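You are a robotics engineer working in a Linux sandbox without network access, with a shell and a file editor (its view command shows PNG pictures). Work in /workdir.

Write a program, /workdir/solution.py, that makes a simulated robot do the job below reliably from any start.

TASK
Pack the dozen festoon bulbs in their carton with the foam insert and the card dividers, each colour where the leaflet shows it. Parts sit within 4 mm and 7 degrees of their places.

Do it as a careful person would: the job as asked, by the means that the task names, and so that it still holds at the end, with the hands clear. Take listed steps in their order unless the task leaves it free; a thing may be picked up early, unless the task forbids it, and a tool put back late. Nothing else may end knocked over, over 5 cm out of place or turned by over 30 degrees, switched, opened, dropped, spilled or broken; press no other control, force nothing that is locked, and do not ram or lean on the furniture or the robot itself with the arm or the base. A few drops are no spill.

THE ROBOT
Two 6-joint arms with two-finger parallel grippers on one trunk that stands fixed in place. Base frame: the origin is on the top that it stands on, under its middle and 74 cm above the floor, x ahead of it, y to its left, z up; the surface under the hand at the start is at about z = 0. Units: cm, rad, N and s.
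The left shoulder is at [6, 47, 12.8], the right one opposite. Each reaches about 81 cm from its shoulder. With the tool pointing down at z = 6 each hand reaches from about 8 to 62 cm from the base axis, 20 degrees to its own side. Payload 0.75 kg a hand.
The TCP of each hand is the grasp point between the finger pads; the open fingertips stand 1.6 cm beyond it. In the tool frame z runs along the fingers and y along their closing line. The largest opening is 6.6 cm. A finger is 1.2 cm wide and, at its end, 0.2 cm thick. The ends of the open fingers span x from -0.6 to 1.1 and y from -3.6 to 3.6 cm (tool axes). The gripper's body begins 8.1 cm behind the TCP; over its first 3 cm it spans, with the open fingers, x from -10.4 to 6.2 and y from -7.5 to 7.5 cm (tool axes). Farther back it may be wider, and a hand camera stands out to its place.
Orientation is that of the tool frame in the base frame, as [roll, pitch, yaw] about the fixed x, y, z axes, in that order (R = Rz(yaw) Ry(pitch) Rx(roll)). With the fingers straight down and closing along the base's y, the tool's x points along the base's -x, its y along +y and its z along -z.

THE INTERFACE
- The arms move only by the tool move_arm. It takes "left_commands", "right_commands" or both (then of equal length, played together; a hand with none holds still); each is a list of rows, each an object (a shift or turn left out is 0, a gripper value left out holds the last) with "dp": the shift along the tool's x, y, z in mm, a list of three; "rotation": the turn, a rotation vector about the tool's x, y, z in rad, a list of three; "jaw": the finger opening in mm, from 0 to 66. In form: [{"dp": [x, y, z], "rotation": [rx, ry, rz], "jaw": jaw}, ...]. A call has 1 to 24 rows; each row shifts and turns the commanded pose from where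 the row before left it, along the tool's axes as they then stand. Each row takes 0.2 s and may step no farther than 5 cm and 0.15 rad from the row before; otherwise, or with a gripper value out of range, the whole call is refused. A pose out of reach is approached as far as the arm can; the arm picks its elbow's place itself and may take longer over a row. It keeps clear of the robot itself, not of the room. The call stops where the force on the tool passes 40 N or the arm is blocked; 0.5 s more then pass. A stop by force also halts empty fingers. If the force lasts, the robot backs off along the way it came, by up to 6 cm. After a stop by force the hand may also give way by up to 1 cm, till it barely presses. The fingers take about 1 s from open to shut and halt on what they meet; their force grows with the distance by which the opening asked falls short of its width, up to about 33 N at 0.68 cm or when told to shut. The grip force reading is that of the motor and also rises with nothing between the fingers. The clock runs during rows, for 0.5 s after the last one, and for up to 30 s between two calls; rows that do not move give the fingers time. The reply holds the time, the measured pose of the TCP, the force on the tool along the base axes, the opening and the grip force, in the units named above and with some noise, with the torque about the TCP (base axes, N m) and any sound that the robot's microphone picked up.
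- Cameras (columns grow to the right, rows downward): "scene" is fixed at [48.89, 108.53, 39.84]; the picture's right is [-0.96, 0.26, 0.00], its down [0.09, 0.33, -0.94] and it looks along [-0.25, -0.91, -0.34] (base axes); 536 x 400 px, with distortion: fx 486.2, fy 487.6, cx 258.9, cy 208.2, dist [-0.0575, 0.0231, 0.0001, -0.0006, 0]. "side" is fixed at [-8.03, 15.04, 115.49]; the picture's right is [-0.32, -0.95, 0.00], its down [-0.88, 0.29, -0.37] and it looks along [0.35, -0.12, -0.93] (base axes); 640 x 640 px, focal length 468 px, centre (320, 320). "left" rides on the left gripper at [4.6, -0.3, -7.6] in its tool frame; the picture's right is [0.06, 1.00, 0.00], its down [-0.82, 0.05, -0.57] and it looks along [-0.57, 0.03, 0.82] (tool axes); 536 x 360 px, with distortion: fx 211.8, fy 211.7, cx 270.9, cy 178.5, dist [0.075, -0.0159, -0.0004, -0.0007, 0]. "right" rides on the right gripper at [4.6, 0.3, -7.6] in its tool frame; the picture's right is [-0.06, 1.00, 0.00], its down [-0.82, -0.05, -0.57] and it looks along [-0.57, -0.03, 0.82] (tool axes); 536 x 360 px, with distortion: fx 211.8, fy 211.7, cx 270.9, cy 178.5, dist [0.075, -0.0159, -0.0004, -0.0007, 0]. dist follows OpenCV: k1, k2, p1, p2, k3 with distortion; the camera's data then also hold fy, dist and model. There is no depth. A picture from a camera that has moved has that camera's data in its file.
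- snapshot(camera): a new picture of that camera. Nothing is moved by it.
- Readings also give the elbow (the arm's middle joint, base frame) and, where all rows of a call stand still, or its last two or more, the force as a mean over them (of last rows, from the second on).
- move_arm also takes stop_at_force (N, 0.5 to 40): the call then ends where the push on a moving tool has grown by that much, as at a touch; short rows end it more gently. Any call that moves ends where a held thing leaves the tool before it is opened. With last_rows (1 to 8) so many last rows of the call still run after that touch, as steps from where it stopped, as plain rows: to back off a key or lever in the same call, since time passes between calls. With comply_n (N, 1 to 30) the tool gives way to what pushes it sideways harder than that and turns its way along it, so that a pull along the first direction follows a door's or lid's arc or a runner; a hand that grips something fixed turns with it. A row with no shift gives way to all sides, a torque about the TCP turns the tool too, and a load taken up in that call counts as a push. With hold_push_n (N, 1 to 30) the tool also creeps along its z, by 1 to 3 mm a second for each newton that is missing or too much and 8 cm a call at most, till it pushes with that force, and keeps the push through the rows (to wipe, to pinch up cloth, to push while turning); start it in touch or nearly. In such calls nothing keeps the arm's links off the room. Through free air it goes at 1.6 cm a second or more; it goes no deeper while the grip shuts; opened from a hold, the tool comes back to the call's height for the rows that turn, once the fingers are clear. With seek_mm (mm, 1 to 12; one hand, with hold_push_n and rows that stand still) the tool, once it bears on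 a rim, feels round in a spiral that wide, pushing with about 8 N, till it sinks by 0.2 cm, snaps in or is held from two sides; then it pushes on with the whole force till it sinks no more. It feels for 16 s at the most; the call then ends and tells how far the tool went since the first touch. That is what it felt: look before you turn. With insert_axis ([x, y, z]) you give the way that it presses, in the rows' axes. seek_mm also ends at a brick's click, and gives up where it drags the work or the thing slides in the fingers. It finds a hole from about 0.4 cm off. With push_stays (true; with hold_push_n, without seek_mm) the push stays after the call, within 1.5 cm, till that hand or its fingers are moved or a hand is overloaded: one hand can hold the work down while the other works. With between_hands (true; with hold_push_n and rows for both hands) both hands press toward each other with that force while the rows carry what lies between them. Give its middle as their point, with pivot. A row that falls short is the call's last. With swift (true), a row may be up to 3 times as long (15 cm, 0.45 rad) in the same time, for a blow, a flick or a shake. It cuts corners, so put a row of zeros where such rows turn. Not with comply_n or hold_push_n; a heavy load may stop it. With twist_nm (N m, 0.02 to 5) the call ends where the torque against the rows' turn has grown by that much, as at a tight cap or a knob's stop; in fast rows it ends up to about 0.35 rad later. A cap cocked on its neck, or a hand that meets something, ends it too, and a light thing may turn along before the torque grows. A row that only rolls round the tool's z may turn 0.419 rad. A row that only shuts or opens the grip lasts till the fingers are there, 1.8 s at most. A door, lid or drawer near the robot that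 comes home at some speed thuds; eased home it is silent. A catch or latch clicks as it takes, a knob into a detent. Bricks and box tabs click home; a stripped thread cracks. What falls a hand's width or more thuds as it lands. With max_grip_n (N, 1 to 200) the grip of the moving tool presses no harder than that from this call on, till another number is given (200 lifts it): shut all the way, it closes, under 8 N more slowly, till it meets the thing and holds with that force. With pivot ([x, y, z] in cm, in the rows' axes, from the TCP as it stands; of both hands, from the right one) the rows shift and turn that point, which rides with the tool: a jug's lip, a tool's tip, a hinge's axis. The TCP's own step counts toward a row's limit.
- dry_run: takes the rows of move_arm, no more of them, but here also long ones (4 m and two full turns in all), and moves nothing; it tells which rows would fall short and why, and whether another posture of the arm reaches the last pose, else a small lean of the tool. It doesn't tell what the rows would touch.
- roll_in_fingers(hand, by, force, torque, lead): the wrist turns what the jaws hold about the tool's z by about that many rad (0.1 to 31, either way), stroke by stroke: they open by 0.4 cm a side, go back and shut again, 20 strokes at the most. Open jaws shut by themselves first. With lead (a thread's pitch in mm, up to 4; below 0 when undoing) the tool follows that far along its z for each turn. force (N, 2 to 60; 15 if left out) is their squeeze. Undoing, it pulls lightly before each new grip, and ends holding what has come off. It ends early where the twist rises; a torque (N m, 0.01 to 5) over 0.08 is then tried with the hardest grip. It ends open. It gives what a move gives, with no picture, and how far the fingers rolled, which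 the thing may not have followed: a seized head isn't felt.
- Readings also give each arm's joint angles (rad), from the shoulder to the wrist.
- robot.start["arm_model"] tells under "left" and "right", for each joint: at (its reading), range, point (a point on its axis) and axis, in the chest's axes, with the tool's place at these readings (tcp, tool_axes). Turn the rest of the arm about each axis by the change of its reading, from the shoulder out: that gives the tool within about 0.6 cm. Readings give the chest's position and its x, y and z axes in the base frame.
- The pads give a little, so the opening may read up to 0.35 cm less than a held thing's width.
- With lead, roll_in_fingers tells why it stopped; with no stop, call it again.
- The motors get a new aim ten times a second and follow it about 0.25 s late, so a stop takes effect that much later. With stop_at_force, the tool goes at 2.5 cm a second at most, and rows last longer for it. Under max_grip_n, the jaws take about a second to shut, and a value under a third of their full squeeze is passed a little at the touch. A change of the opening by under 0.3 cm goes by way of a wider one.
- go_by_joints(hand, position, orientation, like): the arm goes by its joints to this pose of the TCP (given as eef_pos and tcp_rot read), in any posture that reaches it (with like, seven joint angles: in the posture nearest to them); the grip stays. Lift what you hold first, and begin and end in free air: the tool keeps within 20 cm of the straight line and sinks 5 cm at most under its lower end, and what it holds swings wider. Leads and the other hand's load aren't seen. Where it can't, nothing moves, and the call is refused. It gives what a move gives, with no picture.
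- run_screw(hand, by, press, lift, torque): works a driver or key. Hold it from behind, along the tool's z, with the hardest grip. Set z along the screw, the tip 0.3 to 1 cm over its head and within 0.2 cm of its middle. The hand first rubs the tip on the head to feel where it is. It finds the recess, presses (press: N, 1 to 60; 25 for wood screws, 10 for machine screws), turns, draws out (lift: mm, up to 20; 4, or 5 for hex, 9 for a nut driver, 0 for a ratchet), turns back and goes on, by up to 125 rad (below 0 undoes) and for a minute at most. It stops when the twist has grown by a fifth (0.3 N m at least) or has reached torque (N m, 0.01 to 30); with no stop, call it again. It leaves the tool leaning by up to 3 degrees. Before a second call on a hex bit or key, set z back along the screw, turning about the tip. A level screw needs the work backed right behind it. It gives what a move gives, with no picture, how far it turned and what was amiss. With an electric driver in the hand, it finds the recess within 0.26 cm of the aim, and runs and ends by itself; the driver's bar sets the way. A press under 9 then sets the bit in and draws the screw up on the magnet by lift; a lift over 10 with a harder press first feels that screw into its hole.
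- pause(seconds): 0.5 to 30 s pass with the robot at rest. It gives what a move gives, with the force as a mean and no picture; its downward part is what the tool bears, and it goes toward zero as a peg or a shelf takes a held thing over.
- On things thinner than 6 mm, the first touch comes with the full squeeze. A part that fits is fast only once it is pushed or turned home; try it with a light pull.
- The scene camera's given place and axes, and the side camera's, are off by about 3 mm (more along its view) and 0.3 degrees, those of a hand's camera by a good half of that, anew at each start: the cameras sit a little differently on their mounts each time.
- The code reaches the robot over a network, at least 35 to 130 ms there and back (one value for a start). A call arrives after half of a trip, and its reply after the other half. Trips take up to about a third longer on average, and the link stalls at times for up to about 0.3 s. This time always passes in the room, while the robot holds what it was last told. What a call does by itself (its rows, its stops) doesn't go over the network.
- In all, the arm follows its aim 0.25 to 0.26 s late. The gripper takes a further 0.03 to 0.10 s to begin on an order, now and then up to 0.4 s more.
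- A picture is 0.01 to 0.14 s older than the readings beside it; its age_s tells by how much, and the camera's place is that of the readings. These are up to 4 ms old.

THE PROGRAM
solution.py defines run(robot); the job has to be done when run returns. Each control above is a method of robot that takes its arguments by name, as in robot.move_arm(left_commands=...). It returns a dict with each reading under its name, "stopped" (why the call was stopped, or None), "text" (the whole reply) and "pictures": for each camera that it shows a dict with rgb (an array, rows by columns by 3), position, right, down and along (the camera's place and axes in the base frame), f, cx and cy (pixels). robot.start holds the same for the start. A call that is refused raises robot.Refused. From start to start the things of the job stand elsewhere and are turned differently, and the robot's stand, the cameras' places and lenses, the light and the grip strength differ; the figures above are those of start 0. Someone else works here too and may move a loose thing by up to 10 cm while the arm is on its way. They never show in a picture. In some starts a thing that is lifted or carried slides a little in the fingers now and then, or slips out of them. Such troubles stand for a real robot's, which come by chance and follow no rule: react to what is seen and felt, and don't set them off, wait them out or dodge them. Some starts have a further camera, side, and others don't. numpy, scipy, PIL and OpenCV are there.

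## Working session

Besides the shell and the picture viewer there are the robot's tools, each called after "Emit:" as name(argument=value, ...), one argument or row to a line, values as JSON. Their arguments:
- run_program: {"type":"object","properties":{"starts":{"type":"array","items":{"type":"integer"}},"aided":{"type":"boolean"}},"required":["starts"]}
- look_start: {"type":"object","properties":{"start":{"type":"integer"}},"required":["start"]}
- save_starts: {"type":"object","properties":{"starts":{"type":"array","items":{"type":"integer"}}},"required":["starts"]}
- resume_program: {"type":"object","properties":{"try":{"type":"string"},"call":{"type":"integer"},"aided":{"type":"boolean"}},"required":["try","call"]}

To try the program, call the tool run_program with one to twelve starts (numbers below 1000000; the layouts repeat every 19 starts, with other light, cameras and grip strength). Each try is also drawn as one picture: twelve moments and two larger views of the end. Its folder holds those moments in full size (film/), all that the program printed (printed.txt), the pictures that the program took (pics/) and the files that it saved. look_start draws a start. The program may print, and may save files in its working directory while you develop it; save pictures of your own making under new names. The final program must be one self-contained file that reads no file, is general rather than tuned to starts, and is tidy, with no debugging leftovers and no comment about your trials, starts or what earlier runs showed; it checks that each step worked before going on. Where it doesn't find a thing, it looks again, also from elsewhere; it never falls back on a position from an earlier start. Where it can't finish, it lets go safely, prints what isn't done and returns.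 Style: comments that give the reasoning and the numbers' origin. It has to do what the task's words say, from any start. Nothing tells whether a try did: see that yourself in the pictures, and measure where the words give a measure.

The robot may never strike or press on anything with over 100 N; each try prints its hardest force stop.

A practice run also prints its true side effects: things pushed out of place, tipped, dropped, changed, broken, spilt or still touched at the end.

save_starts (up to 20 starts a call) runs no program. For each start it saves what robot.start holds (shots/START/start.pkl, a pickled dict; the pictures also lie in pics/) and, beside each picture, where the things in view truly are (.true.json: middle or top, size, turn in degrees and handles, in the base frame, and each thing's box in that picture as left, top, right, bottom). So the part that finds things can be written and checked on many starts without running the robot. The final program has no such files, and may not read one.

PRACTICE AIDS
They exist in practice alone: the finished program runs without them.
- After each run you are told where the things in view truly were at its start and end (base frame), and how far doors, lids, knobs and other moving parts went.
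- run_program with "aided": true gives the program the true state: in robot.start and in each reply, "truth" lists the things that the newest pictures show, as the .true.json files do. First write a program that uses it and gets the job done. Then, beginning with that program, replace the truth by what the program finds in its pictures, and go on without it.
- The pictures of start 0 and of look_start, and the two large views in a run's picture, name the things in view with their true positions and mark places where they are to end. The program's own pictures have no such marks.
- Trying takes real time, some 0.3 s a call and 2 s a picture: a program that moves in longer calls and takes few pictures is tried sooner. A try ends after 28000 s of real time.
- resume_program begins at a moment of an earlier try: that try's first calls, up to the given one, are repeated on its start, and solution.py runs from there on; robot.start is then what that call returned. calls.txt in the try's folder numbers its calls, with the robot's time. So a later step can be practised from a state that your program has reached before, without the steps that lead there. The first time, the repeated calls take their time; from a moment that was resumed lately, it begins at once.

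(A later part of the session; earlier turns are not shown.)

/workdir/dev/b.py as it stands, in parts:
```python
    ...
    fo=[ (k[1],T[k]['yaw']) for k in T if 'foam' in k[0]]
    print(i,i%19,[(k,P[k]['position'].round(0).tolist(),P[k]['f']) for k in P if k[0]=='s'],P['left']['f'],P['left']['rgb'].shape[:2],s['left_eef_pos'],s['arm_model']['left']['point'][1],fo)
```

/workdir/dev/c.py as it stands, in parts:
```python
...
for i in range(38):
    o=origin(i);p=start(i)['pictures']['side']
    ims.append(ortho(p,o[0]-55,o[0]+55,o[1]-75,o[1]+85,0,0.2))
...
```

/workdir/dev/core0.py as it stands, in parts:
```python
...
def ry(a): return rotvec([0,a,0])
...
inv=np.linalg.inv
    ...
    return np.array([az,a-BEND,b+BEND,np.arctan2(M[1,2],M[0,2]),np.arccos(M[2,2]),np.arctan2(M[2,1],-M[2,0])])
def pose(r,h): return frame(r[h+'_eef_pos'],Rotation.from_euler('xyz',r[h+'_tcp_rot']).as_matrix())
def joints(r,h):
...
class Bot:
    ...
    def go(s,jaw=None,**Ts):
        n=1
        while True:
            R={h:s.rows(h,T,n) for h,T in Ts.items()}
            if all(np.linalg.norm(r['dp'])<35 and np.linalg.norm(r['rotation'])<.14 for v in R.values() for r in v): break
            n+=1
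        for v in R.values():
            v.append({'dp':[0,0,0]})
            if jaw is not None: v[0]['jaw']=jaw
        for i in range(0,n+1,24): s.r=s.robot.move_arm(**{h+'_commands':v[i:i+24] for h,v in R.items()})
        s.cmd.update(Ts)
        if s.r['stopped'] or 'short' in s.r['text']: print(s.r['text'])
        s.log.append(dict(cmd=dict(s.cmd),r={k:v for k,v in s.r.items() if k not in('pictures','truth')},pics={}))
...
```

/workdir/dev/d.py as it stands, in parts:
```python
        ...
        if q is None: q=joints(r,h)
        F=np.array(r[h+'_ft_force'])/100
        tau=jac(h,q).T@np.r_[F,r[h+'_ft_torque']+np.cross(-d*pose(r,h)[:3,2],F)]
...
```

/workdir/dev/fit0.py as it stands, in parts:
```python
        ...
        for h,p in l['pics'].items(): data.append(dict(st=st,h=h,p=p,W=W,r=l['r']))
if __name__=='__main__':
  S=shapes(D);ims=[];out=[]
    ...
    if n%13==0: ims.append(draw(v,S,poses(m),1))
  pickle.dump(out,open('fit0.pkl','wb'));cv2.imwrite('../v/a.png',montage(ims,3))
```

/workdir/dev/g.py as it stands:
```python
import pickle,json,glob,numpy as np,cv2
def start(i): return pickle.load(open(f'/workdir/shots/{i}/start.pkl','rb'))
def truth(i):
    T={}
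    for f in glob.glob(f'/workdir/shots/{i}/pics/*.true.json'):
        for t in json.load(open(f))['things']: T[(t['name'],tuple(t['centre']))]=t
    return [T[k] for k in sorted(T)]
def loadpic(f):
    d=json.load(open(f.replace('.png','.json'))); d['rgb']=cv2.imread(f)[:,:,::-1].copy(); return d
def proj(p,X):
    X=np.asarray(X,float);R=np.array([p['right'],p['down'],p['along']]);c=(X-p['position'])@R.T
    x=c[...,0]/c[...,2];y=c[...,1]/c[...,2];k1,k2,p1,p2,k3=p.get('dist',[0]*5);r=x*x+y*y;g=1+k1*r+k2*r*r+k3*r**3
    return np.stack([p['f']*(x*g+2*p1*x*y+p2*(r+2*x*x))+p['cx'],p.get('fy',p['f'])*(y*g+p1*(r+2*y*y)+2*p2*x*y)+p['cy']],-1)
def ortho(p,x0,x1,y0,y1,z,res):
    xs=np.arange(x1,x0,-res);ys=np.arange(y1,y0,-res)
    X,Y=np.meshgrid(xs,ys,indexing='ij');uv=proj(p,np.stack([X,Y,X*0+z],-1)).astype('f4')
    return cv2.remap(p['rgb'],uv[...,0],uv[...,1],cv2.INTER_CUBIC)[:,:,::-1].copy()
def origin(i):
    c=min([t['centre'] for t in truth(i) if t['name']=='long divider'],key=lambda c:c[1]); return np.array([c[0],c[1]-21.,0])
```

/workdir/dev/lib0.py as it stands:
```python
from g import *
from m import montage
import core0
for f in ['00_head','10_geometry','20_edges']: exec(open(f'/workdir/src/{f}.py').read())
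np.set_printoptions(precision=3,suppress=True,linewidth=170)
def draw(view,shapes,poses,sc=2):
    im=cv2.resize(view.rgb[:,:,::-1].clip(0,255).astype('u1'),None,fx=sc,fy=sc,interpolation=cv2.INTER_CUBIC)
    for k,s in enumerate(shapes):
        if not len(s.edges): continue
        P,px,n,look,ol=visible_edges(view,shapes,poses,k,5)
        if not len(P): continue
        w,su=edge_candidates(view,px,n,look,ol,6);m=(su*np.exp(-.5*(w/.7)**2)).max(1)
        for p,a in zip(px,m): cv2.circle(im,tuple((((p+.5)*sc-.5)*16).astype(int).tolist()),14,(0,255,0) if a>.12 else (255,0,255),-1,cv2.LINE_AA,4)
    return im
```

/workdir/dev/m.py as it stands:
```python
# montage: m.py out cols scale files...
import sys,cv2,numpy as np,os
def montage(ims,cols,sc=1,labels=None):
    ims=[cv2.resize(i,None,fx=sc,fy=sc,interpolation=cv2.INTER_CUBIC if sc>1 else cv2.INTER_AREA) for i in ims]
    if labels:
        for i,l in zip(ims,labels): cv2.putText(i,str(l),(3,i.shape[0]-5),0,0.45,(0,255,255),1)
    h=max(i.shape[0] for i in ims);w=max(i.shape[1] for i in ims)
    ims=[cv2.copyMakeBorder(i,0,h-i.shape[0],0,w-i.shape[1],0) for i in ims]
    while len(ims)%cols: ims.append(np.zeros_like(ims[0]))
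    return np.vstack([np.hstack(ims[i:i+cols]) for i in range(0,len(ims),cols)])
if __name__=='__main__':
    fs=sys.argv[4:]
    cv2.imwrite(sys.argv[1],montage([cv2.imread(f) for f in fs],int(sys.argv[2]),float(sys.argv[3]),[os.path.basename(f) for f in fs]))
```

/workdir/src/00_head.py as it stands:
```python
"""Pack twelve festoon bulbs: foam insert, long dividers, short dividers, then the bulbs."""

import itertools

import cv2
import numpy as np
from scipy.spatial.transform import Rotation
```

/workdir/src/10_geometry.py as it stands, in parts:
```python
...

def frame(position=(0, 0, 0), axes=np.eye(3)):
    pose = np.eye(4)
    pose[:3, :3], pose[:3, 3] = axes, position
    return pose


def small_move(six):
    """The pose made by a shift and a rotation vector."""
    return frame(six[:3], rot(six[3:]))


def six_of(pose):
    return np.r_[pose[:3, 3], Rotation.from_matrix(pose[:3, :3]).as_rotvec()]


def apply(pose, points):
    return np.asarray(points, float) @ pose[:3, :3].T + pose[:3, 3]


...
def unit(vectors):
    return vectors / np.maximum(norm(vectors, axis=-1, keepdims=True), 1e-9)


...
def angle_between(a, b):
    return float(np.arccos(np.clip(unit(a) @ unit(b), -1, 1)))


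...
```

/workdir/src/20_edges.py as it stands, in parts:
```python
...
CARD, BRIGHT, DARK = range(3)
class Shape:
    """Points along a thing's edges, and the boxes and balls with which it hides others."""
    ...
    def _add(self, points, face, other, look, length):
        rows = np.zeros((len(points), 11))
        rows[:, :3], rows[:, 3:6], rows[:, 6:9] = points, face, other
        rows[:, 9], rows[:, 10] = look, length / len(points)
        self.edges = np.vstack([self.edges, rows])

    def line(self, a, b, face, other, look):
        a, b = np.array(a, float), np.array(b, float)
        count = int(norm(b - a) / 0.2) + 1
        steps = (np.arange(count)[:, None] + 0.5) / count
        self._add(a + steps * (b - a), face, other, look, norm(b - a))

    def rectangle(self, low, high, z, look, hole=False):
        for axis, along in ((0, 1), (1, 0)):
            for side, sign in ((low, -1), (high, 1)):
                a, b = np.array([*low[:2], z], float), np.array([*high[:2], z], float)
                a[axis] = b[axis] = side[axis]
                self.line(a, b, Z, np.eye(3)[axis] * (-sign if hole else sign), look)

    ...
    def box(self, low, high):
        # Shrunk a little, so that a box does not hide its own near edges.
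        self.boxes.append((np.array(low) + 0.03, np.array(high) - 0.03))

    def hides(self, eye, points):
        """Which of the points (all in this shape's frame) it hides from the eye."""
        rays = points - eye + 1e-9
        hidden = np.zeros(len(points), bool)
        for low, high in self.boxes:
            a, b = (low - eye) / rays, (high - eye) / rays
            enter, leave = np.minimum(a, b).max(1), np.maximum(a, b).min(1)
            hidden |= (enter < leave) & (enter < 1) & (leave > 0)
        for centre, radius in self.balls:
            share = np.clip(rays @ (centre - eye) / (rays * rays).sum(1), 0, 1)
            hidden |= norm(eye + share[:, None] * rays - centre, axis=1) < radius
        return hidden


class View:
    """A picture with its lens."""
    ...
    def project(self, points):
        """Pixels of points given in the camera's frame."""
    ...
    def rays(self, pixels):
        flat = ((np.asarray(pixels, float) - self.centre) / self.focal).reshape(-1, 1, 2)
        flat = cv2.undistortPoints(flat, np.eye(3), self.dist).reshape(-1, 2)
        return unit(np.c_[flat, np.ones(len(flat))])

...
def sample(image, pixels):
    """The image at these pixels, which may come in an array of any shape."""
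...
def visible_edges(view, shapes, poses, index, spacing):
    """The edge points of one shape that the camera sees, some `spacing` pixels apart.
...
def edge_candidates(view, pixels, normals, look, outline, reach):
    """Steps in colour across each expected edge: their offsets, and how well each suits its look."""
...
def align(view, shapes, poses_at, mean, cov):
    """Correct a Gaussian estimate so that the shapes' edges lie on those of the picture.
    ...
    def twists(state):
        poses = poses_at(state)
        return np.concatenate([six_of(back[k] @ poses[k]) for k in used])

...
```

```bash
cd /workdir/dev; cat > e.py <<'E'
from lib0 import *
log=[l for l in pickle.load(open('../runs/008_start13/log.pkl','rb')) if l['pics']]
ims=[]
for n,l in enumerate(log):
    T=core0.pose(l['r'],'left');p=l['pics']['scene'];s=20 if n<2 else 50
    a,b=np.meshgrid((np.arange(560)-280)/s,(np.arange(560)-560)/s+3)
    ax=X if n in(0,3) else Y
    off=Y*3.3 if n==3 else 0
    uv=proj(p,apply(T,a[...,None]*ax+b[...,None]*Z+off)).astype('f4')
    im=cv2.remap(p['rgb'],uv,None,cv2.INTER_CUBIC)[:,:,::-1];im=(255*(im/255.)**.5).astype('u1').copy()
    st=2 if n<2 else 1
    for k in range(-26,15,st):
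        cv2.putText(im,'%d'%k,(280+k*s,552),0,.35,(0,0,255));cv2.putText(im,'%d'%k,(0,560+(k-3)*s),0,.35,(0,0,255))
        for j in range(-26,4,st): cv2.circle(im,(280+k*s,560+(j-3)*s),1,(0,0,255),-1)
    ims.append(im);print(apply(inv(T),p['position']))
cv2.imwrite('../v/a.png',montage(ims,2))
E
python3 e.py
```

```text
[ -3.239  35.787 -24.326]
[-35.736  -2.924 -24.145]
[-23.728  -2.921 -16.3  ]
[ -3.248  23.458 -16.615]
```

View /workdir/v/a.png

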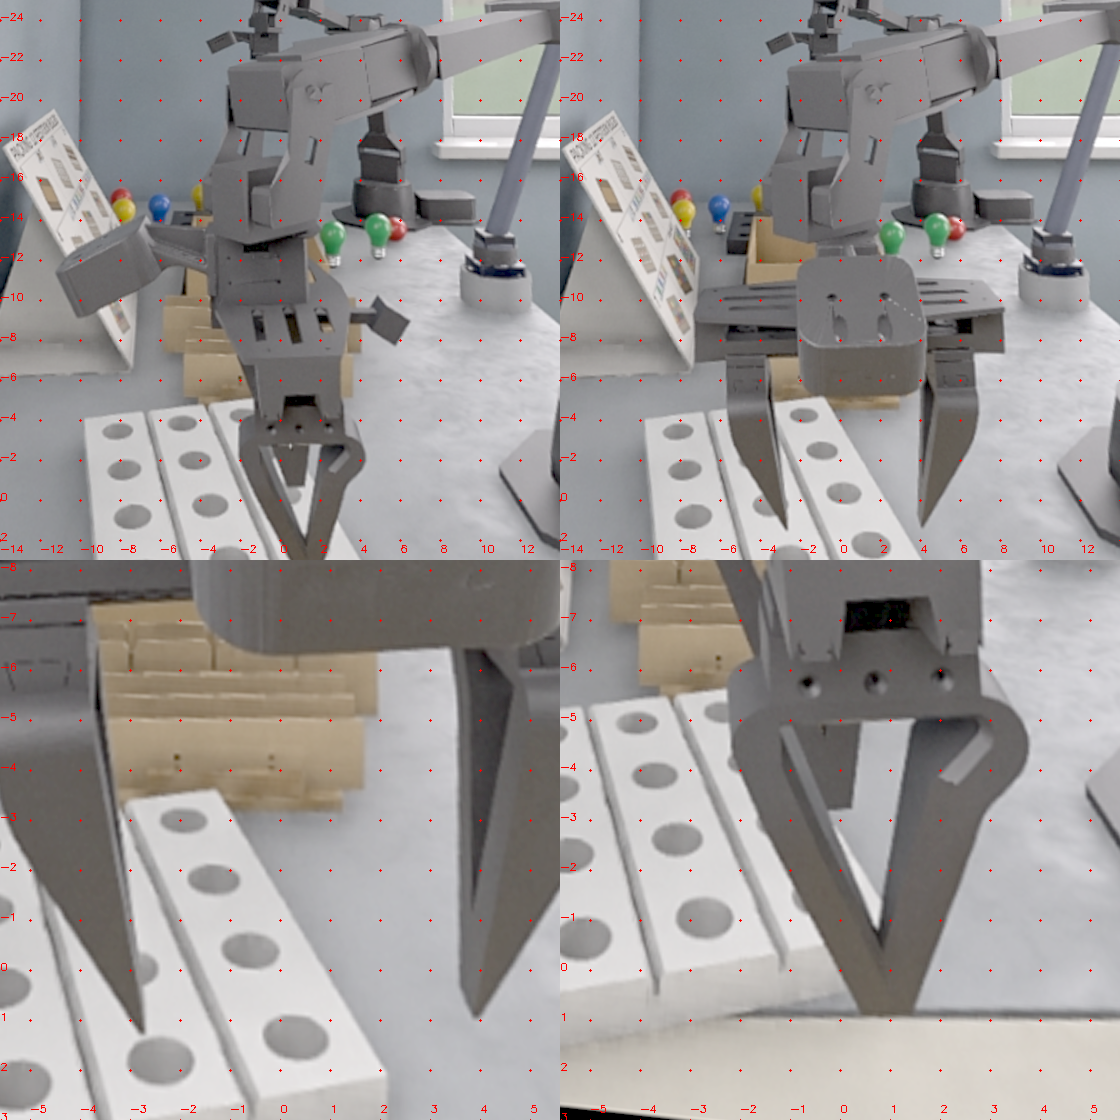

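View /workdir/v/b.png

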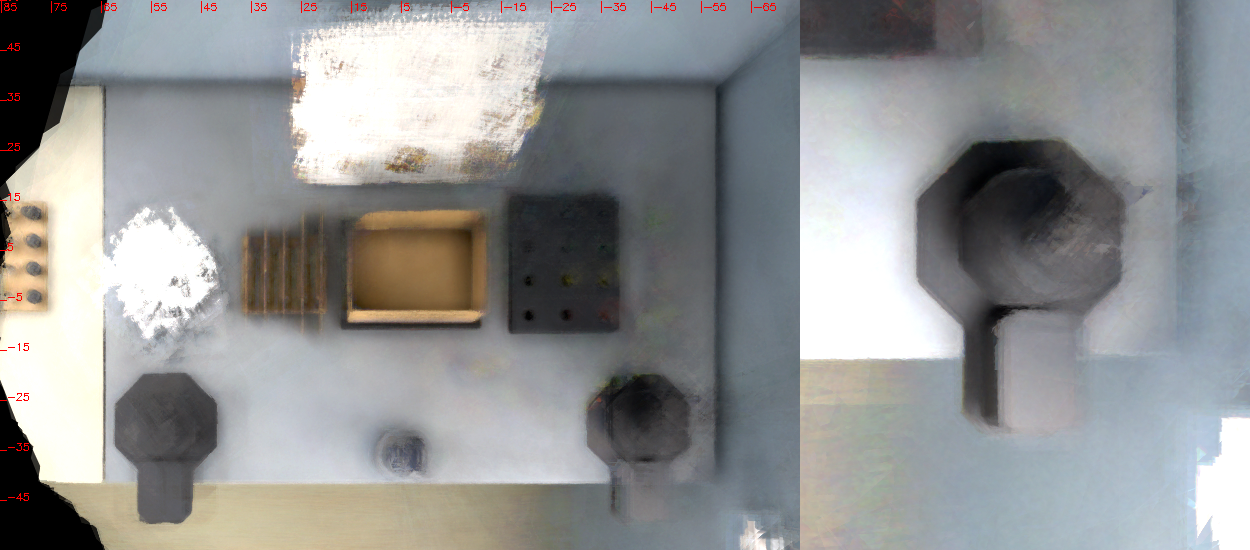

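```bash
cd /workdir
cd dev; cat > fit4.py <<'E'
from lib0 import *
import sys
D=dict(ax=-.35,bx=.85,ty=0,tz=1.5,cx=-1.9,cy=.3,ey=.2,dx=2.2,dy=2.)
def fingers(D,w):
    d=type('d',(),D);s=Shape()
    for g in(-1,1):
        m=np.array([1,g,1]);A=np.array([d.ax,w+d.ty,d.tz])*m;B=np.array([d.bx,w+d.ty,d.tz])*m;C=np.array([d.cx,w+d.cy,-2.5])*m;E=B+Y*g*d.ey;F=np.array([d.dx,w+d.dy,-1.5])*m
        for a,b,out in((A,B,-Y*g),(A,C,-Y*g),(E,F,X)):
            n=unit(np.cross(b-a,np.array([4.6,0,-7.6])-a));n*=np.sign(n@out);f=unit(np.cross(b-a,n));f*=np.sign(f@(np.array([4.6,0,-7.6])-a))
            t=np.linspace(.08,.92,16)[:,None];s._add(a+t*(b-a),f,n,DARK,norm(b-a))
    return s
def mount(h):
    g=-1 if h=='left' else 1
    return frame([4.62,g*.31,-7.68],Rotation.from_matrix([[-g*.0598,-.8167,-.574],[.9982,-g*.0488,-g*.0345],[0,-.575,.8182]]).as_matrix())
if __name__=='__main__':
  groups=[[(h,View(start(i)['pictures'][h]),start(i)[h+'_gripper_width']/2)] for i in range(38) for h in('left','right')]
  log=pickle.load(open('../runs/007_start13/log.pkl','rb'))
  groups+=[[(h,View(l['pics'][h]),l['r'][h+'_gripper_width']/2) for l in log if h in l['pics']] for h in('left','right')]
  print([g[2] for g in groups[-1]])
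  K=list(D);D0=dict(D);sd=np.r_[[.17]*3,[.003]*3]
  for wd in[5,4,3,2,1.5,1,1,1]:
    H=np.eye(len(K))*10;g=-10*np.array([D[k]-D0[k] for k in K]);tot=0;ms=[]
    for G in groups:
        m=np.zeros(6);c=np.diag(sd**2);A=0;b=0
        for h,v,w in G:
            poses=lambda x:[inv(mount(h)@small_move(x))]
            m,c,t=align(v,[fingers(D,w)],poses,m,c);tot=tot+t
        ms.append(m)
        for h,v,w in G:
            S=fingers(D,w);P,px,nr,look,ol=visible_edges(v,[S],poses(m),0,3);ii=[np.argmin(norm(S.edges[:,:3]-p,axis=1)) for p in P]
            wh,su=edge_candidates(v,px,nr,look,ol,14);ww=su*np.exp(-.5*(wh/wd)**2);ww/=ww.sum(1,keepdims=True)+.15
            J=np.array([((v.project(apply(poses(m+1e-4*e)[0],P))-px)*nr).sum(1)*1e4 for e in np.eye(6)]+[((v.project(apply(poses(m)[0],fingers({**D,k:D[k]+1e-4},w).edges[ii,:3]))-px)*nr).sum(1)*1e4 for k in K]).T
            A=A+J.T@(J*ww.sum(1)[:,None]);b=b+J.T@(ww*wh).sum(1)
        A[:6,:6]+=np.diag(sd**-2.);b[:6]-=m/sd**2;Gm=A[6:,:6]@inv(A[:6,:6]);H+=A[6:,6:]-Gm@A[:6,6:];g+=b[6:]-Gm@b[:6]
    for k,x in zip(K,np.linalg.solve(H,g)): D[k]+=x
    print(tot.ravel(),' '.join('%s=%.3f'%(k,D[k]) for k in K),np.mean(ms,0)[:3],np.std(ms,0)[:3])
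  # bulb profile
  v=View([l for l in log if l['pics']][1]['pics']['right']);r=v.rgb
  mk=((r[...,0]>1.6*r[...,1])).astype('u1');mk[130:]=0;cs=max(cv2.findContours(mk,0,1)[0],key=len)[:,0];cs=cs[(cs-[318,75])@[.4,.9]>-8]
  u=np.linalg.lstsq(v.rays(cs),np.ones(len(cs)),rcond=None)[0];c=unit(u)*2.25/np.sqrt(1-1/(u@u));print(c,apply(v.told,c))
  up=v.told[2,:3];ry=v.rays([(289,14)])[0];e=ry*((c@up-4.2*.19)/(ry@up));ax=unit(e-c);sd=unit(np.cross(ax,c));print(np.degrees(angle_between(ax,c)))
  a,b=np.meshgrid((np.arange(800)-240)/80,(np.arange(480)-240)/80)
  im=sample(r,v.project(c+a[...,None]*ax+b[...,None]*sd))[:,:,::-1];im=(255*(im/255)**.7).astype('u1').copy()
  for k in range(0,800,40):
    for j in range(0,480,40): cv2.circle(im,(k,j),2 if k%80==0 and j%80==0 else 1,(255,255,0),-1)
  p=[l for l in log if l['pics']][0]['pics']['right']['rgb'][:,:,::-1]
  cv2.imwrite('../v/a.png',montage([im,cv2.resize(p[:160,100:366],None,fx=3,fy=3,interpolation=cv2.INTER_CUBIC)],2))
E
OMP_NUM_THREADS=1 python3 fit4.py
```

```text
[3.3, 3.3, 3.3, 2.24, 1.24, 0.1, 3.3, 3.3, 3.3, 3.3]
[2885. 6729.] ax=-0.158 bx=0.756 ty=0.021 tz=1.663 cx=-1.879 cy=0.458 ey=0.228 dx=2.271 dy=0.274 [-0.012  0.2    0.161] [0.126 0.177 0.188]
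[3180. 5201.] ax=-0.209 bx=0.613 ty=0.023 tz=1.672 cx=-1.851 cy=0.483 ey=0.323 dx=1.886 dy=-0.685 [ 0.002 -0.018  0.062] [0.111 0.117 0.176]
[3262. 3833.] ax=-0.242 bx=0.657 ty=0.022 tz=1.614 cx=-1.722 cy=0.425 ey=0.279 dx=1.814 dy=-0.555 [ 0.002 -0.029  0.039] [0.105 0.097 0.198]
[3459. 4001.] ax=-0.236 bx=0.679 ty=0.012 tz=1.575 cx=-1.659 cy=0.394 ey=0.267 dx=1.762 dy=-0.462 [ 0.002 -0.011  0.014] [0.106 0.093 0.203]
[3540. 4108.] ax=-0.230 bx=0.711 ty=0.007 tz=1.569 cx=-1.660 cy=0.396 ey=0.213 dx=1.658 dy=-0.274 [ 0.002 -0.008  0.011] [0.106 0.09  0.202]
[3782. 4373.] ax=-0.226 bx=0.737 ty=0.006 tz=1.580 cx=-1.660 cy=0.398 ey=0.143 dx=1.565 dy=-0.091 [0.002 0.    0.005] [0.106 0.092 0.201]
[4052. 4649.] ax=-0.226 bx=0.763 ty=0.006 tz=1.586 cx=-1.650 cy=0.394 ey=0.079 dx=1.525 dy=0.006 [0.002 0.006 0.   ] [0.106 0.094 0.2  ]
[4216. 4823.] ax=-0.225 bx=0.789 ty=0.006 tz=1.587 cx=-1.650 cy=0.394 ey=0.020 dx=1.480 dy=0.103 [0.002 0.002 0.002] [0.106 0.095 0.199]
[ 3.459 -7.037 15.534] [  7.739 -30.602   1.95 ]
94.70611006329872
```

View /workdir/v/a.png

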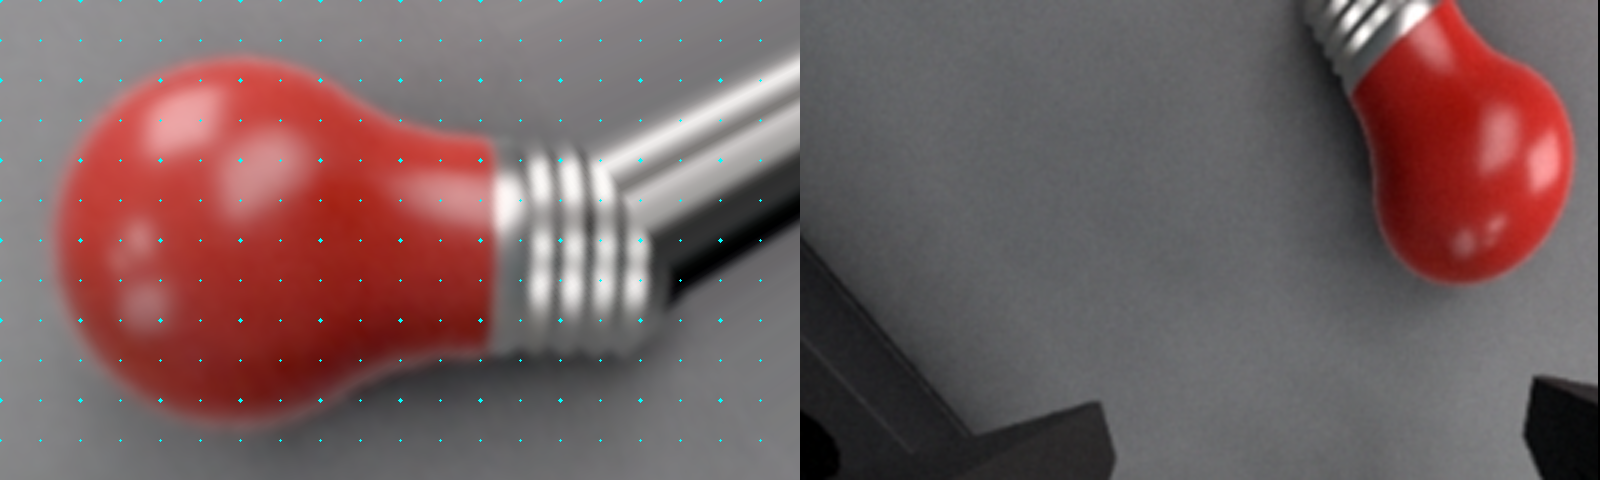

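```bash
cd /workdir/dev; cat > f.py <<'E'
from fit4 import *
v=View(start(0)['pictures']['right']);M=mount('right');N=[];B=[]
for w,a,b in[(2.24,(222,134),(89,179)),(3.3,(200.6,134),(25,183)),(.1,(269,130.6),(178,171))]:
    r=v.rays([a,b])@M[:3,:3].T;n=unit(np.cross(*r));N.append(n);B.append(n@(M[:3,3]+Y*w))
N=np.array(N);B=np.array(B)
for z in(1.6,-1.5): print(np.linalg.lstsq(N[:,:2],B-N[:,2]*z,rcond=None)[:2])
E
python3 f.py; sed -i 's/^D=dict.*/D=dict(ax=-.225,bx=.8,ty=0,tz=1.59,cx=-1.65,cy=.39,ey=.15,dx=1.9,dy=1.8)/; s/\[5,4,3,2,1.5,1,1,1\]/[4,3,2,1.5,1,1,1,1]/; s/(E,F,X)/(E,F,Z)/' fit4.py; OMP_NUM_THREADS=1 python3 fit4.py
```

```text
(array([0.759, 0.076]), array([0.]))
(array([ 1.394, -1.408]), array([0.002]))
[3.3, 3.3, 3.3, 2.24, 1.24, 0.1, 3.3, 3.3, 3.3, 3.3]
[3443. 6520.] ax=-0.246 bx=0.493 ty=0.025 tz=1.629 cx=-1.802 cy=0.460 ey=1.376 dx=1.782 dy=-0.467 [-0.001 -0.126  0.129] [0.116 0.141 0.196]
[3092. 3883.] ax=-0.242 bx=0.449 ty=0.026 tz=1.651 cx=-1.761 cy=0.446 ey=1.472 dx=1.907 dy=-0.643 [ 0.002  0.029 -0.007] [0.105 0.11  0.183]
[3304. 4079.] ax=-0.236 bx=0.440 ty=0.018 tz=1.600 cx=-1.709 cy=0.422 ey=1.335 dx=1.973 dy=-1.163 [ 0.001  0.014 -0.003] [0.105 0.095 0.198]
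[3545. 4584.] ax=-0.236 bx=0.537 ty=0.015 tz=1.582 cx=-1.663 cy=0.399 ey=0.763 dx=2.156 dy=-1.964 [ 0.001  0.053 -0.044] [0.104 0.085 0.206]
[3438. 5138.] ax=-0.233 bx=0.683 ty=0.009 tz=1.564 cx=-1.655 cy=0.395 ey=0.035 dx=2.006 dy=-0.941 [ 0.001  0.019 -0.015] [0.105 0.094 0.197]
[3148. 3736.] ax=-0.225 bx=0.724 ty=0.007 tz=1.583 cx=-1.697 cy=0.416 ey=-0.012 dx=1.994 dy=-0.900 [ 0.002  0.02  -0.016] [0.106 0.099 0.189]
[3240. 3848.] ax=-0.228 bx=0.737 ty=0.008 tz=1.580 cx=-1.689 cy=0.412 ey=-0.022 dx=1.951 dy=-0.698 [ 0.002 -0.003  0.006] [0.106 0.094 0.195]
[3396. 4071.] ax=-0.234 bx=0.730 ty=0.009 tz=1.581 cx=-1.672 cy=0.401 ey=0.126 dx=1.885 dy=-0.511 [-0.001 -0.004  0.001] [0.111 0.094 0.193]
[ 3.459 -7.037 15.534] [  7.739 -30.602   1.95 ]
94.70611006329872
```

```bash
cd /workdir/dev; sed -i 's/^D=dict.*/D=dict(ax=-.225,bx=.78,ty=0,tz=1.59,cx=-1.65,cy=.39,ey=0,dx=1.39,dy=1.41)/' fit4.py; OMP_NUM_THREADS=1 python3 fit4.py | tail -5
```

```text
[4666. 6141.] ax=-0.229 bx=0.767 ty=0.011 tz=1.594 cx=-1.693 cy=0.414 ey=0.203 dx=1.401 dy=1.521 [-0.     0.014 -0.009] [0.105 0.101 0.206]
[4737. 6253.] ax=-0.232 bx=0.760 ty=0.011 tz=1.603 cx=-1.698 cy=0.415 ey=0.207 dx=1.401 dy=1.528 [-0.003  0.005 -0.006] [0.11  0.1   0.199]
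[4732. 6249.] ax=-0.231 bx=0.759 ty=0.011 tz=1.608 cx=-1.699 cy=0.415 ey=0.208 dx=1.405 dy=1.527 [-0.002  0.006 -0.002] [0.11  0.102 0.192]
[ 3.459 -7.037 15.534] [  7.739 -30.602   1.95 ]
94.70611006329872
```

```bash
cd /workdir
cat > src/30_parts.py <<'E'


# ---------------------------------------------------------------------------
# The parts, measured from calibrated pictures
# ---------------------------------------------------------------------------

PITCH = 6.1  # from cell to cell
FOAM = np.array([12.1, 9.05, 2.5])  # half length, half width, height
HOLE_RADIUS, GROOVE_HALF, GROOVE_DEPTH = 1.4, 0.33, 1.0
LONG, SHORT = np.array([12.1, 0.15, 5.4]), np.array([9.05, 0.15, 4.4])  # as FOAM
GLOBE, STEM = 2.25, 5.55  # the globe's radius, and the way from its centre to the cap's tip

# The bench's frame: origin on the table under the carton's middle, x away from the robot.
CARTON_OUT, CARTON_IN = np.array([9.58, 12.63, 0]), np.array([9.24, 12.29, 0])
FLOOR, RIM = 0.4, 8.6
RACK_Y, RACK_FLOOR = 18.0 + 3.6 * np.arange(5), 0.8
TRAY_HOLES = [np.array([x, y, 0.4]) for x in (-8.7, -1.9, 4.9, 11.7) for y in (-22.8, -30.0, -37.2)]
TRAY_TOP = 2.85
WALL_AHEAD, WALL_RIGHT = 38.5, -61.5
LEAFLET = np.array([30.0, 20.5, 0])  # height and half width; it leans back by 30 degrees

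# The hand, in the tool's frame.
PAD_X, TIP_Z = 0.27, 1.6  # the middle of a finger's end


def carton_shape():
    shape = Shape()
    shape.rectangle(-CARTON_OUT, CARTON_OUT, RIM, CARD)
    shape.rectangle(-CARTON_IN, CARTON_IN, RIM, CARD, hole=True)
    for a, b in itertools.product((-1, 1), repeat=2):
        corner = CARTON_OUT * [a, b, 0]
        shape.line(corner + 2.5 * Z, corner + RIM * Z, a * X, b * Y, CARD)  # a nest hides its foot
    for wall in (X, Y):
        inner = CARTON_IN * wall - CARTON_OUT * (1 - wall)
        shape.box(inner, CARTON_OUT + RIM * Z)
        shape.box(-CARTON_OUT, RIM * Z - inner)
    return shape


def tray_shape():
    shape = Shape()
    for hole in TRAY_HOLES:
        shape.hole(np.r_[hole[:2], TRAY_TOP], 1.37)
    shape.box([-12.1, -40.8, 0], [15.1, -19.2, TRAY_TOP])
    return shape


def furniture_shape():
    """Table, walls and the dividers' rack."""
    shape = Shape()
    shape.box([-50, -100, -9], [99, 150, 0])
    shape.box([WALL_AHEAD, -100, 0], [99, 150, 200])
    shape.box([-50, -100, 0], [99, WALL_RIGHT, 55])
    shape.box([-7.5, 16.5, 0], [7.5, 34, 2.6])
    return shape


def robot_base_shape(shoulders):
    """The arms' feet, and the mast that leans back from the base frame's origin."""
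    shape = Shape()
    for shoulder in shoulders:
        foot = shoulder * [1, 1, 0]
        shape.box(foot - [10.2, 10.2, 0], foot + [10.2, 10.2, 0.4])
        shape.box(foot - [19, 5, 0], foot + [0, 5, 7])
        shape.balls += [(foot + 3 * Z, 7.0), (foot + 7 * Z, 7.0), (shoulder, 5.5)]
    shape.balls += [(3 * Z, 5.8), (8 * Z, 4.5)] + [(np.array([-0.25, 0, 1]) * z, 3.5) for z in range(12, 60, 4)]
    return shape


def leaflet_shape():
    """Origin: the middle of its lower edge; x up the page, z out of it."""
    shape = Shape()
    shape.rectangle(-LEAFLET * Y, LEAFLET, 0, BRIGHT)
    shape.box(-LEAFLET * Y - 3 * Z, LEAFLET)
    return shape


def foam_shape():
    shape = Shape()
    bounds = [-FOAM[1] - GROOVE_HALF, -PITCH / 2, PITCH / 2, FOAM[1] + GROOVE_HALF]
    for low, high in zip(bounds, bounds[1:]):
        shape.rectangle([-FOAM[0], low + GROOVE_HALF], [FOAM[0], high - GROOVE_HALF], FOAM[2], BRIGHT)
    for a, b in itertools.product((-1.5, -0.5, 0.5, 1.5), (-1, 0, 1)):
        shape.hole(np.array([a * PITCH, b * PITCH, FOAM[2]]), HOLE_RADIUS)
    shape.box(FOAM * [-1, -1, 0], FOAM)
    return shape


def card_shape(size):
    """Origin: the middle of the lower edge. Long cards have slots above, short ones below."""
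    shape = Shape()
    slots = np.array([-1, 0, 1] if size is LONG else [-0.5, 0.5]) * PITCH
    for a, b in itertools.product((-1, 1), repeat=2):
        shape.line(size * [a, b, 0], size * [a, b, 1], a * X, b * Y, CARD)
    for b in (-1, 1):
        shape.line(size * [-1, b, 1], size * [1, b, 1], Z, b * Y, CARD)
        shape.line(size * [-1, b, 0], size * [1, b, 0], b * Y, -Z, CARD)
    x, z = shape.edges[:, 0], shape.edges[:, 2]
    mouth = (abs(x[:, None] - slots).min(1) < 0.8) & np.isclose(z, size[2] if size is LONG else 0)
    shape.edges = shape.edges[~mouth]
    shape.box(size * [-1, -1, 0], size)
    return shape


def finger_lines(opening, side):
    """A finger's outline as its hand's camera sees it: the pad's far edge, the end, the back."""
    shift, mirror = Y * opening / 2, np.array([1, side, 1])
    corners = [[-1.70, 0.415, -2.5], [-0.23, 0.01, TIP_Z], [0.76, 0.01, TIP_Z],
               [0.76, 0.21, TIP_Z], [1.405, 1.53, -1.5]]
    root, far, near, back, ridge = (np.array(corners) + shift) * mirror
    return [(far, root), (far, near), (back, ridge)]


def finger_shape(opening, eye):
    shape = Shape()
    for side in (-1, 1):
        for (a, b), outward in zip(finger_lines(opening, side), (-side * Y, -side * Y, Z)):
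            other = unit(np.cross(b - a, eye - a))
            face = unit(np.cross(other, b - a))
            shape.line(a + 0.06 * (b - a), b - 0.06 * (b - a), face, other * np.sign(other @ outward), DARK)
    return shape


def hand_balls(opening):
    """Centres and radii of balls that fill the hand. The finger ends, which have to go between
    the dividers, are traced along their four ridges by balls without size."""
    balls = [[-8.7, 0, -11.6, 3.1], [-5, 0, -12, 2], [5.2, 0, -8.6, 1.3]]  # both camera housings
    balls += [[0, 0, z, 3.7] for z in (-13, -16.5, -20)]
    for side in (-1, 1):
        half = opening / 2
        balls += [[0, side * y, -9.3, 2.6] for y in (1.8, 5.3)]  # the rail
        balls += [[x, side * (half + y), z, r] for x, y, z, r in
                  ((-1.3, 1.4, -3.8, 1.4), (1.8, 1.4, -3.8, 1.4), (0.2, 1.4, -6.3, 2), (0.27, 0.9, -1.7, 0.7))]
        for back, way in itertools.product(np.arange(0, 4.3, 0.25), (-1, 1)):
            balls.append([PAD_X + way * (0.5 + 0.38 * back), side * (half + 0.1 * back), TIP_Z - back, 0])
            balls.append([PAD_X + way * (0.5 + 0.25 * back), side * (half + 0.21 + 0.43 * back), TIP_Z - back, 0])
    return np.array(balls)
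E
cat > src/40_arm.py <<'E'


# ---------------------------------------------------------------------------
# What is believed about where everything is
# ---------------------------------------------------------------------------


class Trouble(Exception):
    """A step did not work."""


class Belief:
    """One Gaussian over the errors of all things, cameras and arms, so that every picture
    also calibrates the arm that took it."""

    def __init__(self):
        self.mean, self.cov = np.zeros(0), np.zeros((0, 0))

    def add(self, sigmas):
        slot = slice(len(self.mean), len(self.mean) + len(sigmas))
        self.mean, self.cov = np.pad(self.mean, (0, len(sigmas))), np.pad(self.cov, (0, len(sigmas)))
        self.forget(slot, sigmas)
        return slot

    def forget(self, slot, sigmas, keep=0.0):
        """Let these errors fade towards new ones of the given size."""
        self.mean[slot] *= keep
        self.cov[slot] *= keep
        self.cov[:, slot] *= keep
        self.cov[slot, slot] += np.diag(np.square(sigmas)) * (1 - keep ** 2)

    def doubt(self, slot, sigmas):
        self.cov[slot, slot] += np.diag(np.square(sigmas))

    def learn(self, miss_at, sigma):
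        """Take in that miss_at(state) is zero, give or take sigma."""
        miss = miss_at(self.mean)
        slopes = np.array([miss_at(self.mean + step) - miss for step in 1e-5 * np.eye(len(self.mean))]).T / 1e-5
        gain = self.cov @ slopes.T @ inv(slopes @ self.cov @ slopes.T + np.eye(len(miss)) * sigma ** 2)
        self.mean, self.cov = self.mean - gain @ miss, self.cov - gain @ slopes @ self.cov


class Thing:
    """Something whose pose hangs on that of a parent (a thing, an arm, or None for the room)."""

    def __init__(self, belief, name, shape=None, parent=None, base=np.eye(4), sigmas=(0,) * 6):
        self.belief, self.name, self.shape, self.parent, self.base = belief, name, shape, parent, base
        self.slot = belief.add(sigmas)

    def pose(self, state=None):
        state = self.belief.mean if state is None else state
        own = self.base @ small_move(state[self.slot])
        return own if self.parent is None else self.parent.pose(state) @ own

    def put(self, parent, pose, sigmas):
        """From now on it is at this pose, as surely as sigmas say, and goes with the parent."""
        self.parent, self.base = parent, pose if parent is None else inv(parent.pose()) @ pose
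        self.belief.forget(self.slot, sigmas)


# ---------------------------------------------------------------------------
# An arm
# ---------------------------------------------------------------------------


def tool_axes(heading, lean=0.0):
    """Fingers down and leant towards the heading, which is also where the hand's camera looks."""
    return rot(Z * heading) @ rot(Y * (np.pi - lean))


class Arm:
    # How far each joint stays behind its aim for friction, from moves in both directions.
    FRICTION = np.array([0.0022, 0.010, 0.005, 0.002, 0.003, 0.003])
    # What the calibration leaves unexplained; it changes over about a radian of joint travel.
    REST = np.array([0.06, 0.06, 0.06, 0.0025, 0.0025, 0.0025])

    def __init__(self, robot, name, belief):
        self.robot, self.name, self.belief = robot, name, belief
        model = robot.start["arm_model"][name]
        points = np.array(model["point"]) + robot.start["chest position"]
        self.shoulder = points[1]
        self.upper, self.fore = norm(points[3] - points[1]), norm(points[5] - points[3])
        self.hand = norm(np.array(model["tcp"]) - model["point"][5])
        self.crook = np.arctan2(6, 30)  # the upper arm is 30 cm long, with the elbow 6 cm to its side
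        self.limits = np.delete(model["range"], 2, axis=0)
        # Errors of the readings: the foot's pose, the joints' zeros, their sag under gravity, the rest.
        self.slot = belief.add(np.r_[[1.0] * 3, [0.01] * 3, 0.015, 0.025, 0.025, [0.04] * 3, [0.008] * 4])
        self.rest = belief.add(self.REST)
        self.known = (None, None)
        self.held = None
        self.read(robot.start)
        self.restart()
        self.mount = inv(self.forward(self.joints)[0]) @ View(robot.start["pictures"][name]).told
        self.camera = Thing(belief, name, None, self, self.mount, [0.13, 0.13, 0.22] + [0.003] * 3)
        # The fingertips lie only some millimetres from where they are read, however the joints err.
        for azimuth, reach in ((0, 30), (0.5, 45), (1, 30)):
            heading = -np.sign(self.shoulder[1]) * azimuth
            read = frame(self.shoulder + rot(Z * heading) @ X * reach, tool_axes(heading))
            joints = self.inverse(read)
            belief.learn(lambda state: self.pose(state, joints)[:3, 3] - read[:3, 3], 0.9)

    # Kinematics. The six joints count in the same sense for both arms.

    def forward(self, joints):
        """The tool's pose as it is read, with the elbow, the wrist and the wrist's first two axes."""
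        swing = rot(Z * joints[0])
        elbow = self.shoulder + swing @ rot(Y * (joints[1] + self.crook)) @ Z * self.upper
        fore = swing @ rot(Y * (joints[1] + joints[2])) @ rot(Z * joints[3])
        wrist = elbow + fore[:, 2] * self.fore
        axes = fore @ rot(Y * joints[4]) @ rot(Z * joints[5])
        return frame(wrist + axes[:, 2] * self.hand, axes), elbow, wrist, fore

    def inverse(self, read):
        """The joints for a pose as it is read; out of reach they are those of the stretched arm."""
        wrist = read[:3, 3] - read[:3, 2] * self.hand - self.shoulder
        span = np.clip(norm(wrist), 1, self.upper + self.fore - 1e-6)
        azimuth = np.arctan2(wrist[1], wrist[0])
        slope = angle_between(wrist, Z) - np.arccos((self.upper ** 2 + span ** 2 - self.fore ** 2) / (2 * self.upper * span))
        bend = np.arccos((span ** 2 - self.upper ** 2 - self.fore ** 2) / (2 * self.upper * self.fore))
        rest = (rot(Z * azimuth) @ rot(Y * (slope + bend))).T @ read[:3, :3]
        return np.array([azimuth, slope - self.crook, bend + self.crook, np.arctan2(rest[1, 2], rest[0, 2]),
                         np.arccos(np.clip(rest[2, 2], -1, 1)), np.arctan2(rest[2, 1], -rest[2, 0])])

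    def pose(self, state=None, joints=None):
        """Where the tool truly is."""
        state = self.belief.mean if state is None else state
        joints = self.joints if joints is None else joints
        errors, rest = state[self.slot], state[self.rest]
        key = errors.tobytes() + rest.tobytes() + joints.tobytes()
        if key != self.known[0]:
            read, elbow, wrist, fore = self.forward(joints)
            outward, pull = rot(Z * joints[0])[:, 0], np.array([-read[1, 2], read[0, 2], 0])
            load = [(wrist - self.shoulder) @ outward / 40, (wrist - elbow) @ outward / 30,
                    pull @ fore[:, 2], pull @ fore[:, 1]]
            bent = joints + errors[6:12]
            bent[1:5] += errors[12:] * load
            self.known = key, small_move(errors[:6]) @ self.forward(bent)[0] @ small_move(rest)
        return self.known[1]

    def solve(self, pose):
        """The joints that truly bring the tool to this pose."""
        joints = self.inverse(pose)
        for _ in range(3):
            joints = self.inverse(pose @ inv(self.pose(None, joints)) @ self.forward(joints)[0])
        return joints

    def allows(self, joints, bend=0.36):
        """Inside the limits, and far enough from a straight elbow or wrist to be steered finely."""
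        inside = (joints > self.limits[:, 0] + 0.06) & (joints < self.limits[:, 1] - 0.06)
        return bool(inside.all() and joints[2] - self.crook > bend and joints[4] > 0.25 and abs(joints[3]) < 1.5)

    def link_balls(self, joints):
        """Balls that fill the upper arm (the first five) and the forearm."""
        _, elbow, wrist, _ = self.forward(joints)
        along = rot(Z * joints[0]) @ rot(Y * joints[1]) @ Z
        centres = [self.shoulder + along * way for way in (14, 18, 22, 26, 30)] + list(np.linspace(elbow, wrist, 8))
        return np.c_[centres, np.full(len(centres), 2.8)]

    # Moving

    def read(self, reply):
        axes = Rotation.from_euler("xyz", reply[self.name + "_tcp_rot"]).as_matrix()
        self.joints = self.inverse(frame(reply[self.name + "_eef_pos"], axes))
        self.opening = reply[self.name + "_gripper_width"]
        self.force = np.array(reply[self.name + "_ft_force"])

    def restart(self):
        """At the start and after a stop, the commanded pose is the measured one."""
        self.aim, self.way, self.bias = self.joints.copy(), np.zeros(6), np.zeros(6)

    def send(self, rows, **options):
        for first in range(0, len(rows), 24):
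            before = self.joints
            reply = self.robot.move_arm(**{self.name + "_commands": rows[first:first + 24]}, **options)
            self.read(reply)
            self.belief.forget(self.rest, self.REST, np.exp(-norm(self.joints - before)))
            if reply["stopped"]:
                self.restart()
                raise Trouble(f"the {self.name} arm was stopped: {reply['stopped']}")

    def follow(self, path, free=True):
        """Go through these joint positions, each aimed beyond by what friction holds back.

        In free air, what is missed at the end is remembered and added to later aims.
        """
        rows, before, turning = [], self.joints, np.zeros(6, bool)
        for joints in path:
            turning = abs(joints - before) > 0.15 * self.FRICTION + 0.0003
            self.way = np.where(turning, np.sign(joints - before), self.way)
            before = np.where(turning, joints, before)
            aim = joints + self.bias + self.way * self.FRICTION
            step = six_of(inv(self.forward(self.aim)[0]) @ self.forward(aim)[0])
            rows.append({"dp": (10 * step[:3]).tolist(), "rotation": step[3:].tolist()})
            self.aim = aim
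        self.send(rows + [{"dp": [0, 0, 0]}] * (len(rows) > 2))
        if free:
            self.bias = np.clip(self.bias + 0.7 * (path[-1] - self.joints), -0.04, 0.04)

    def paced(self, joints_at, pace):
        """Samples of a way, joints_at(0 to 1), that start and end gently and step at most `pace` cm
        and 0.1 rad, which leaves room for the friction's share under a row's limit."""
        count = 1
        while True:
            share = np.arange(count + 1) / count
            path = [joints_at(t) for t in share - 0.1 * np.sin(2 * np.pi * share)]
            poses = [self.forward(joints)[0] for joints in path]
            steps = np.array([six_of(inv(a) @ b) for a, b in zip(poses, poses[1:])])
            over = max(norm(steps[:, :3], axis=1).max() / pace, norm(steps[:, 3:], axis=1).max() / 0.1)
            if over <= 1:
                return path[1:]
            count = int(count * over) + 1

    def swing(self, joints):
        """Go there by the joints."""
        start = self.joints
        self.follow(self.paced(lambda t: start + t * (joints - start), 2.5 if self.held else 3.3))

    def slide(self, pose, pace=1.5, free=True):
        """Go there in a straight line."""
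        start = self.pose()
        change = six_of(inv(start) @ pose)
        if not self.allows(self.solve(pose), 0.15):
            raise Trouble(f"the {self.name} arm does not reach far enough")
        self.follow(self.paced(lambda t: self.solve(start @ small_move(t * change)), pace), free)

    def miss(self, pose, points):
        """How far these points of the tool's frame are from where they would be at the pose."""
        return apply(pose, points) - apply(self.pose(), points)

    def steer(self, pose, points, tolerance, tries=10):
        """Go there, and correct until the points are within the tolerance (twice that in height)."""
        for _ in range(tries):
            if norm(self.miss(pose, points) * [1, 1, 0.5], axis=1).max() < tolerance:
                break
            self.slide(pose)

    def jaws(self, opening, force=200):
        self.send([{"jaw": 10 * opening}, {"dp": [0, 0, 0]}, {"dp": [0, 0, 0]}], max_grip_n=force)
E
python3 - <<'E'
s=open('/workdir/src/20_edges.py').read()
s=s.replace('''    def hides(self, eye''','''    def distance(self, points):
        """From each point (in this shape's frame) to the nearest box or ball; below 0 inside."""
        nearest = np.full(len(points), 99.0)
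        for low, high in self.boxes:
            out = np.maximum(low - points, points - high)
            nearest = np.minimum(nearest, norm(np.maximum(out, 0), axis=1) + np.minimum(out.max(1), 0))
        if self.balls:
            centres, radii = zip(*self.balls)
            nearest = np.minimum(nearest, (cdist(points, centres) - radii).min(1))
        return nearest

    def hides(self, eye''')
s=s.replace("for axis, along in ((0, 1), (1, 0)):","for axis in (0, 1):")
s=s.replace("return np.concatenate([six_of(back[k] @ poses[k]) for k in used])","return np.concatenate([(back[k] @ poses[k])[(0, 1, 2, 2, 0, 1), (3, 3, 3, 1, 2, 0)] for k in used])")
open('/workdir/src/20_edges.py','w').write(s)
s=open('/workdir/src/00_head.py').read()
s=s.replace("from scipy.spatial.transform","from scipy.spatial.distance import cdist\nfrom scipy.spatial.transform")
open('/workdir/src/00_head.py','w').write(s)
E
```

```text
(no output)
```

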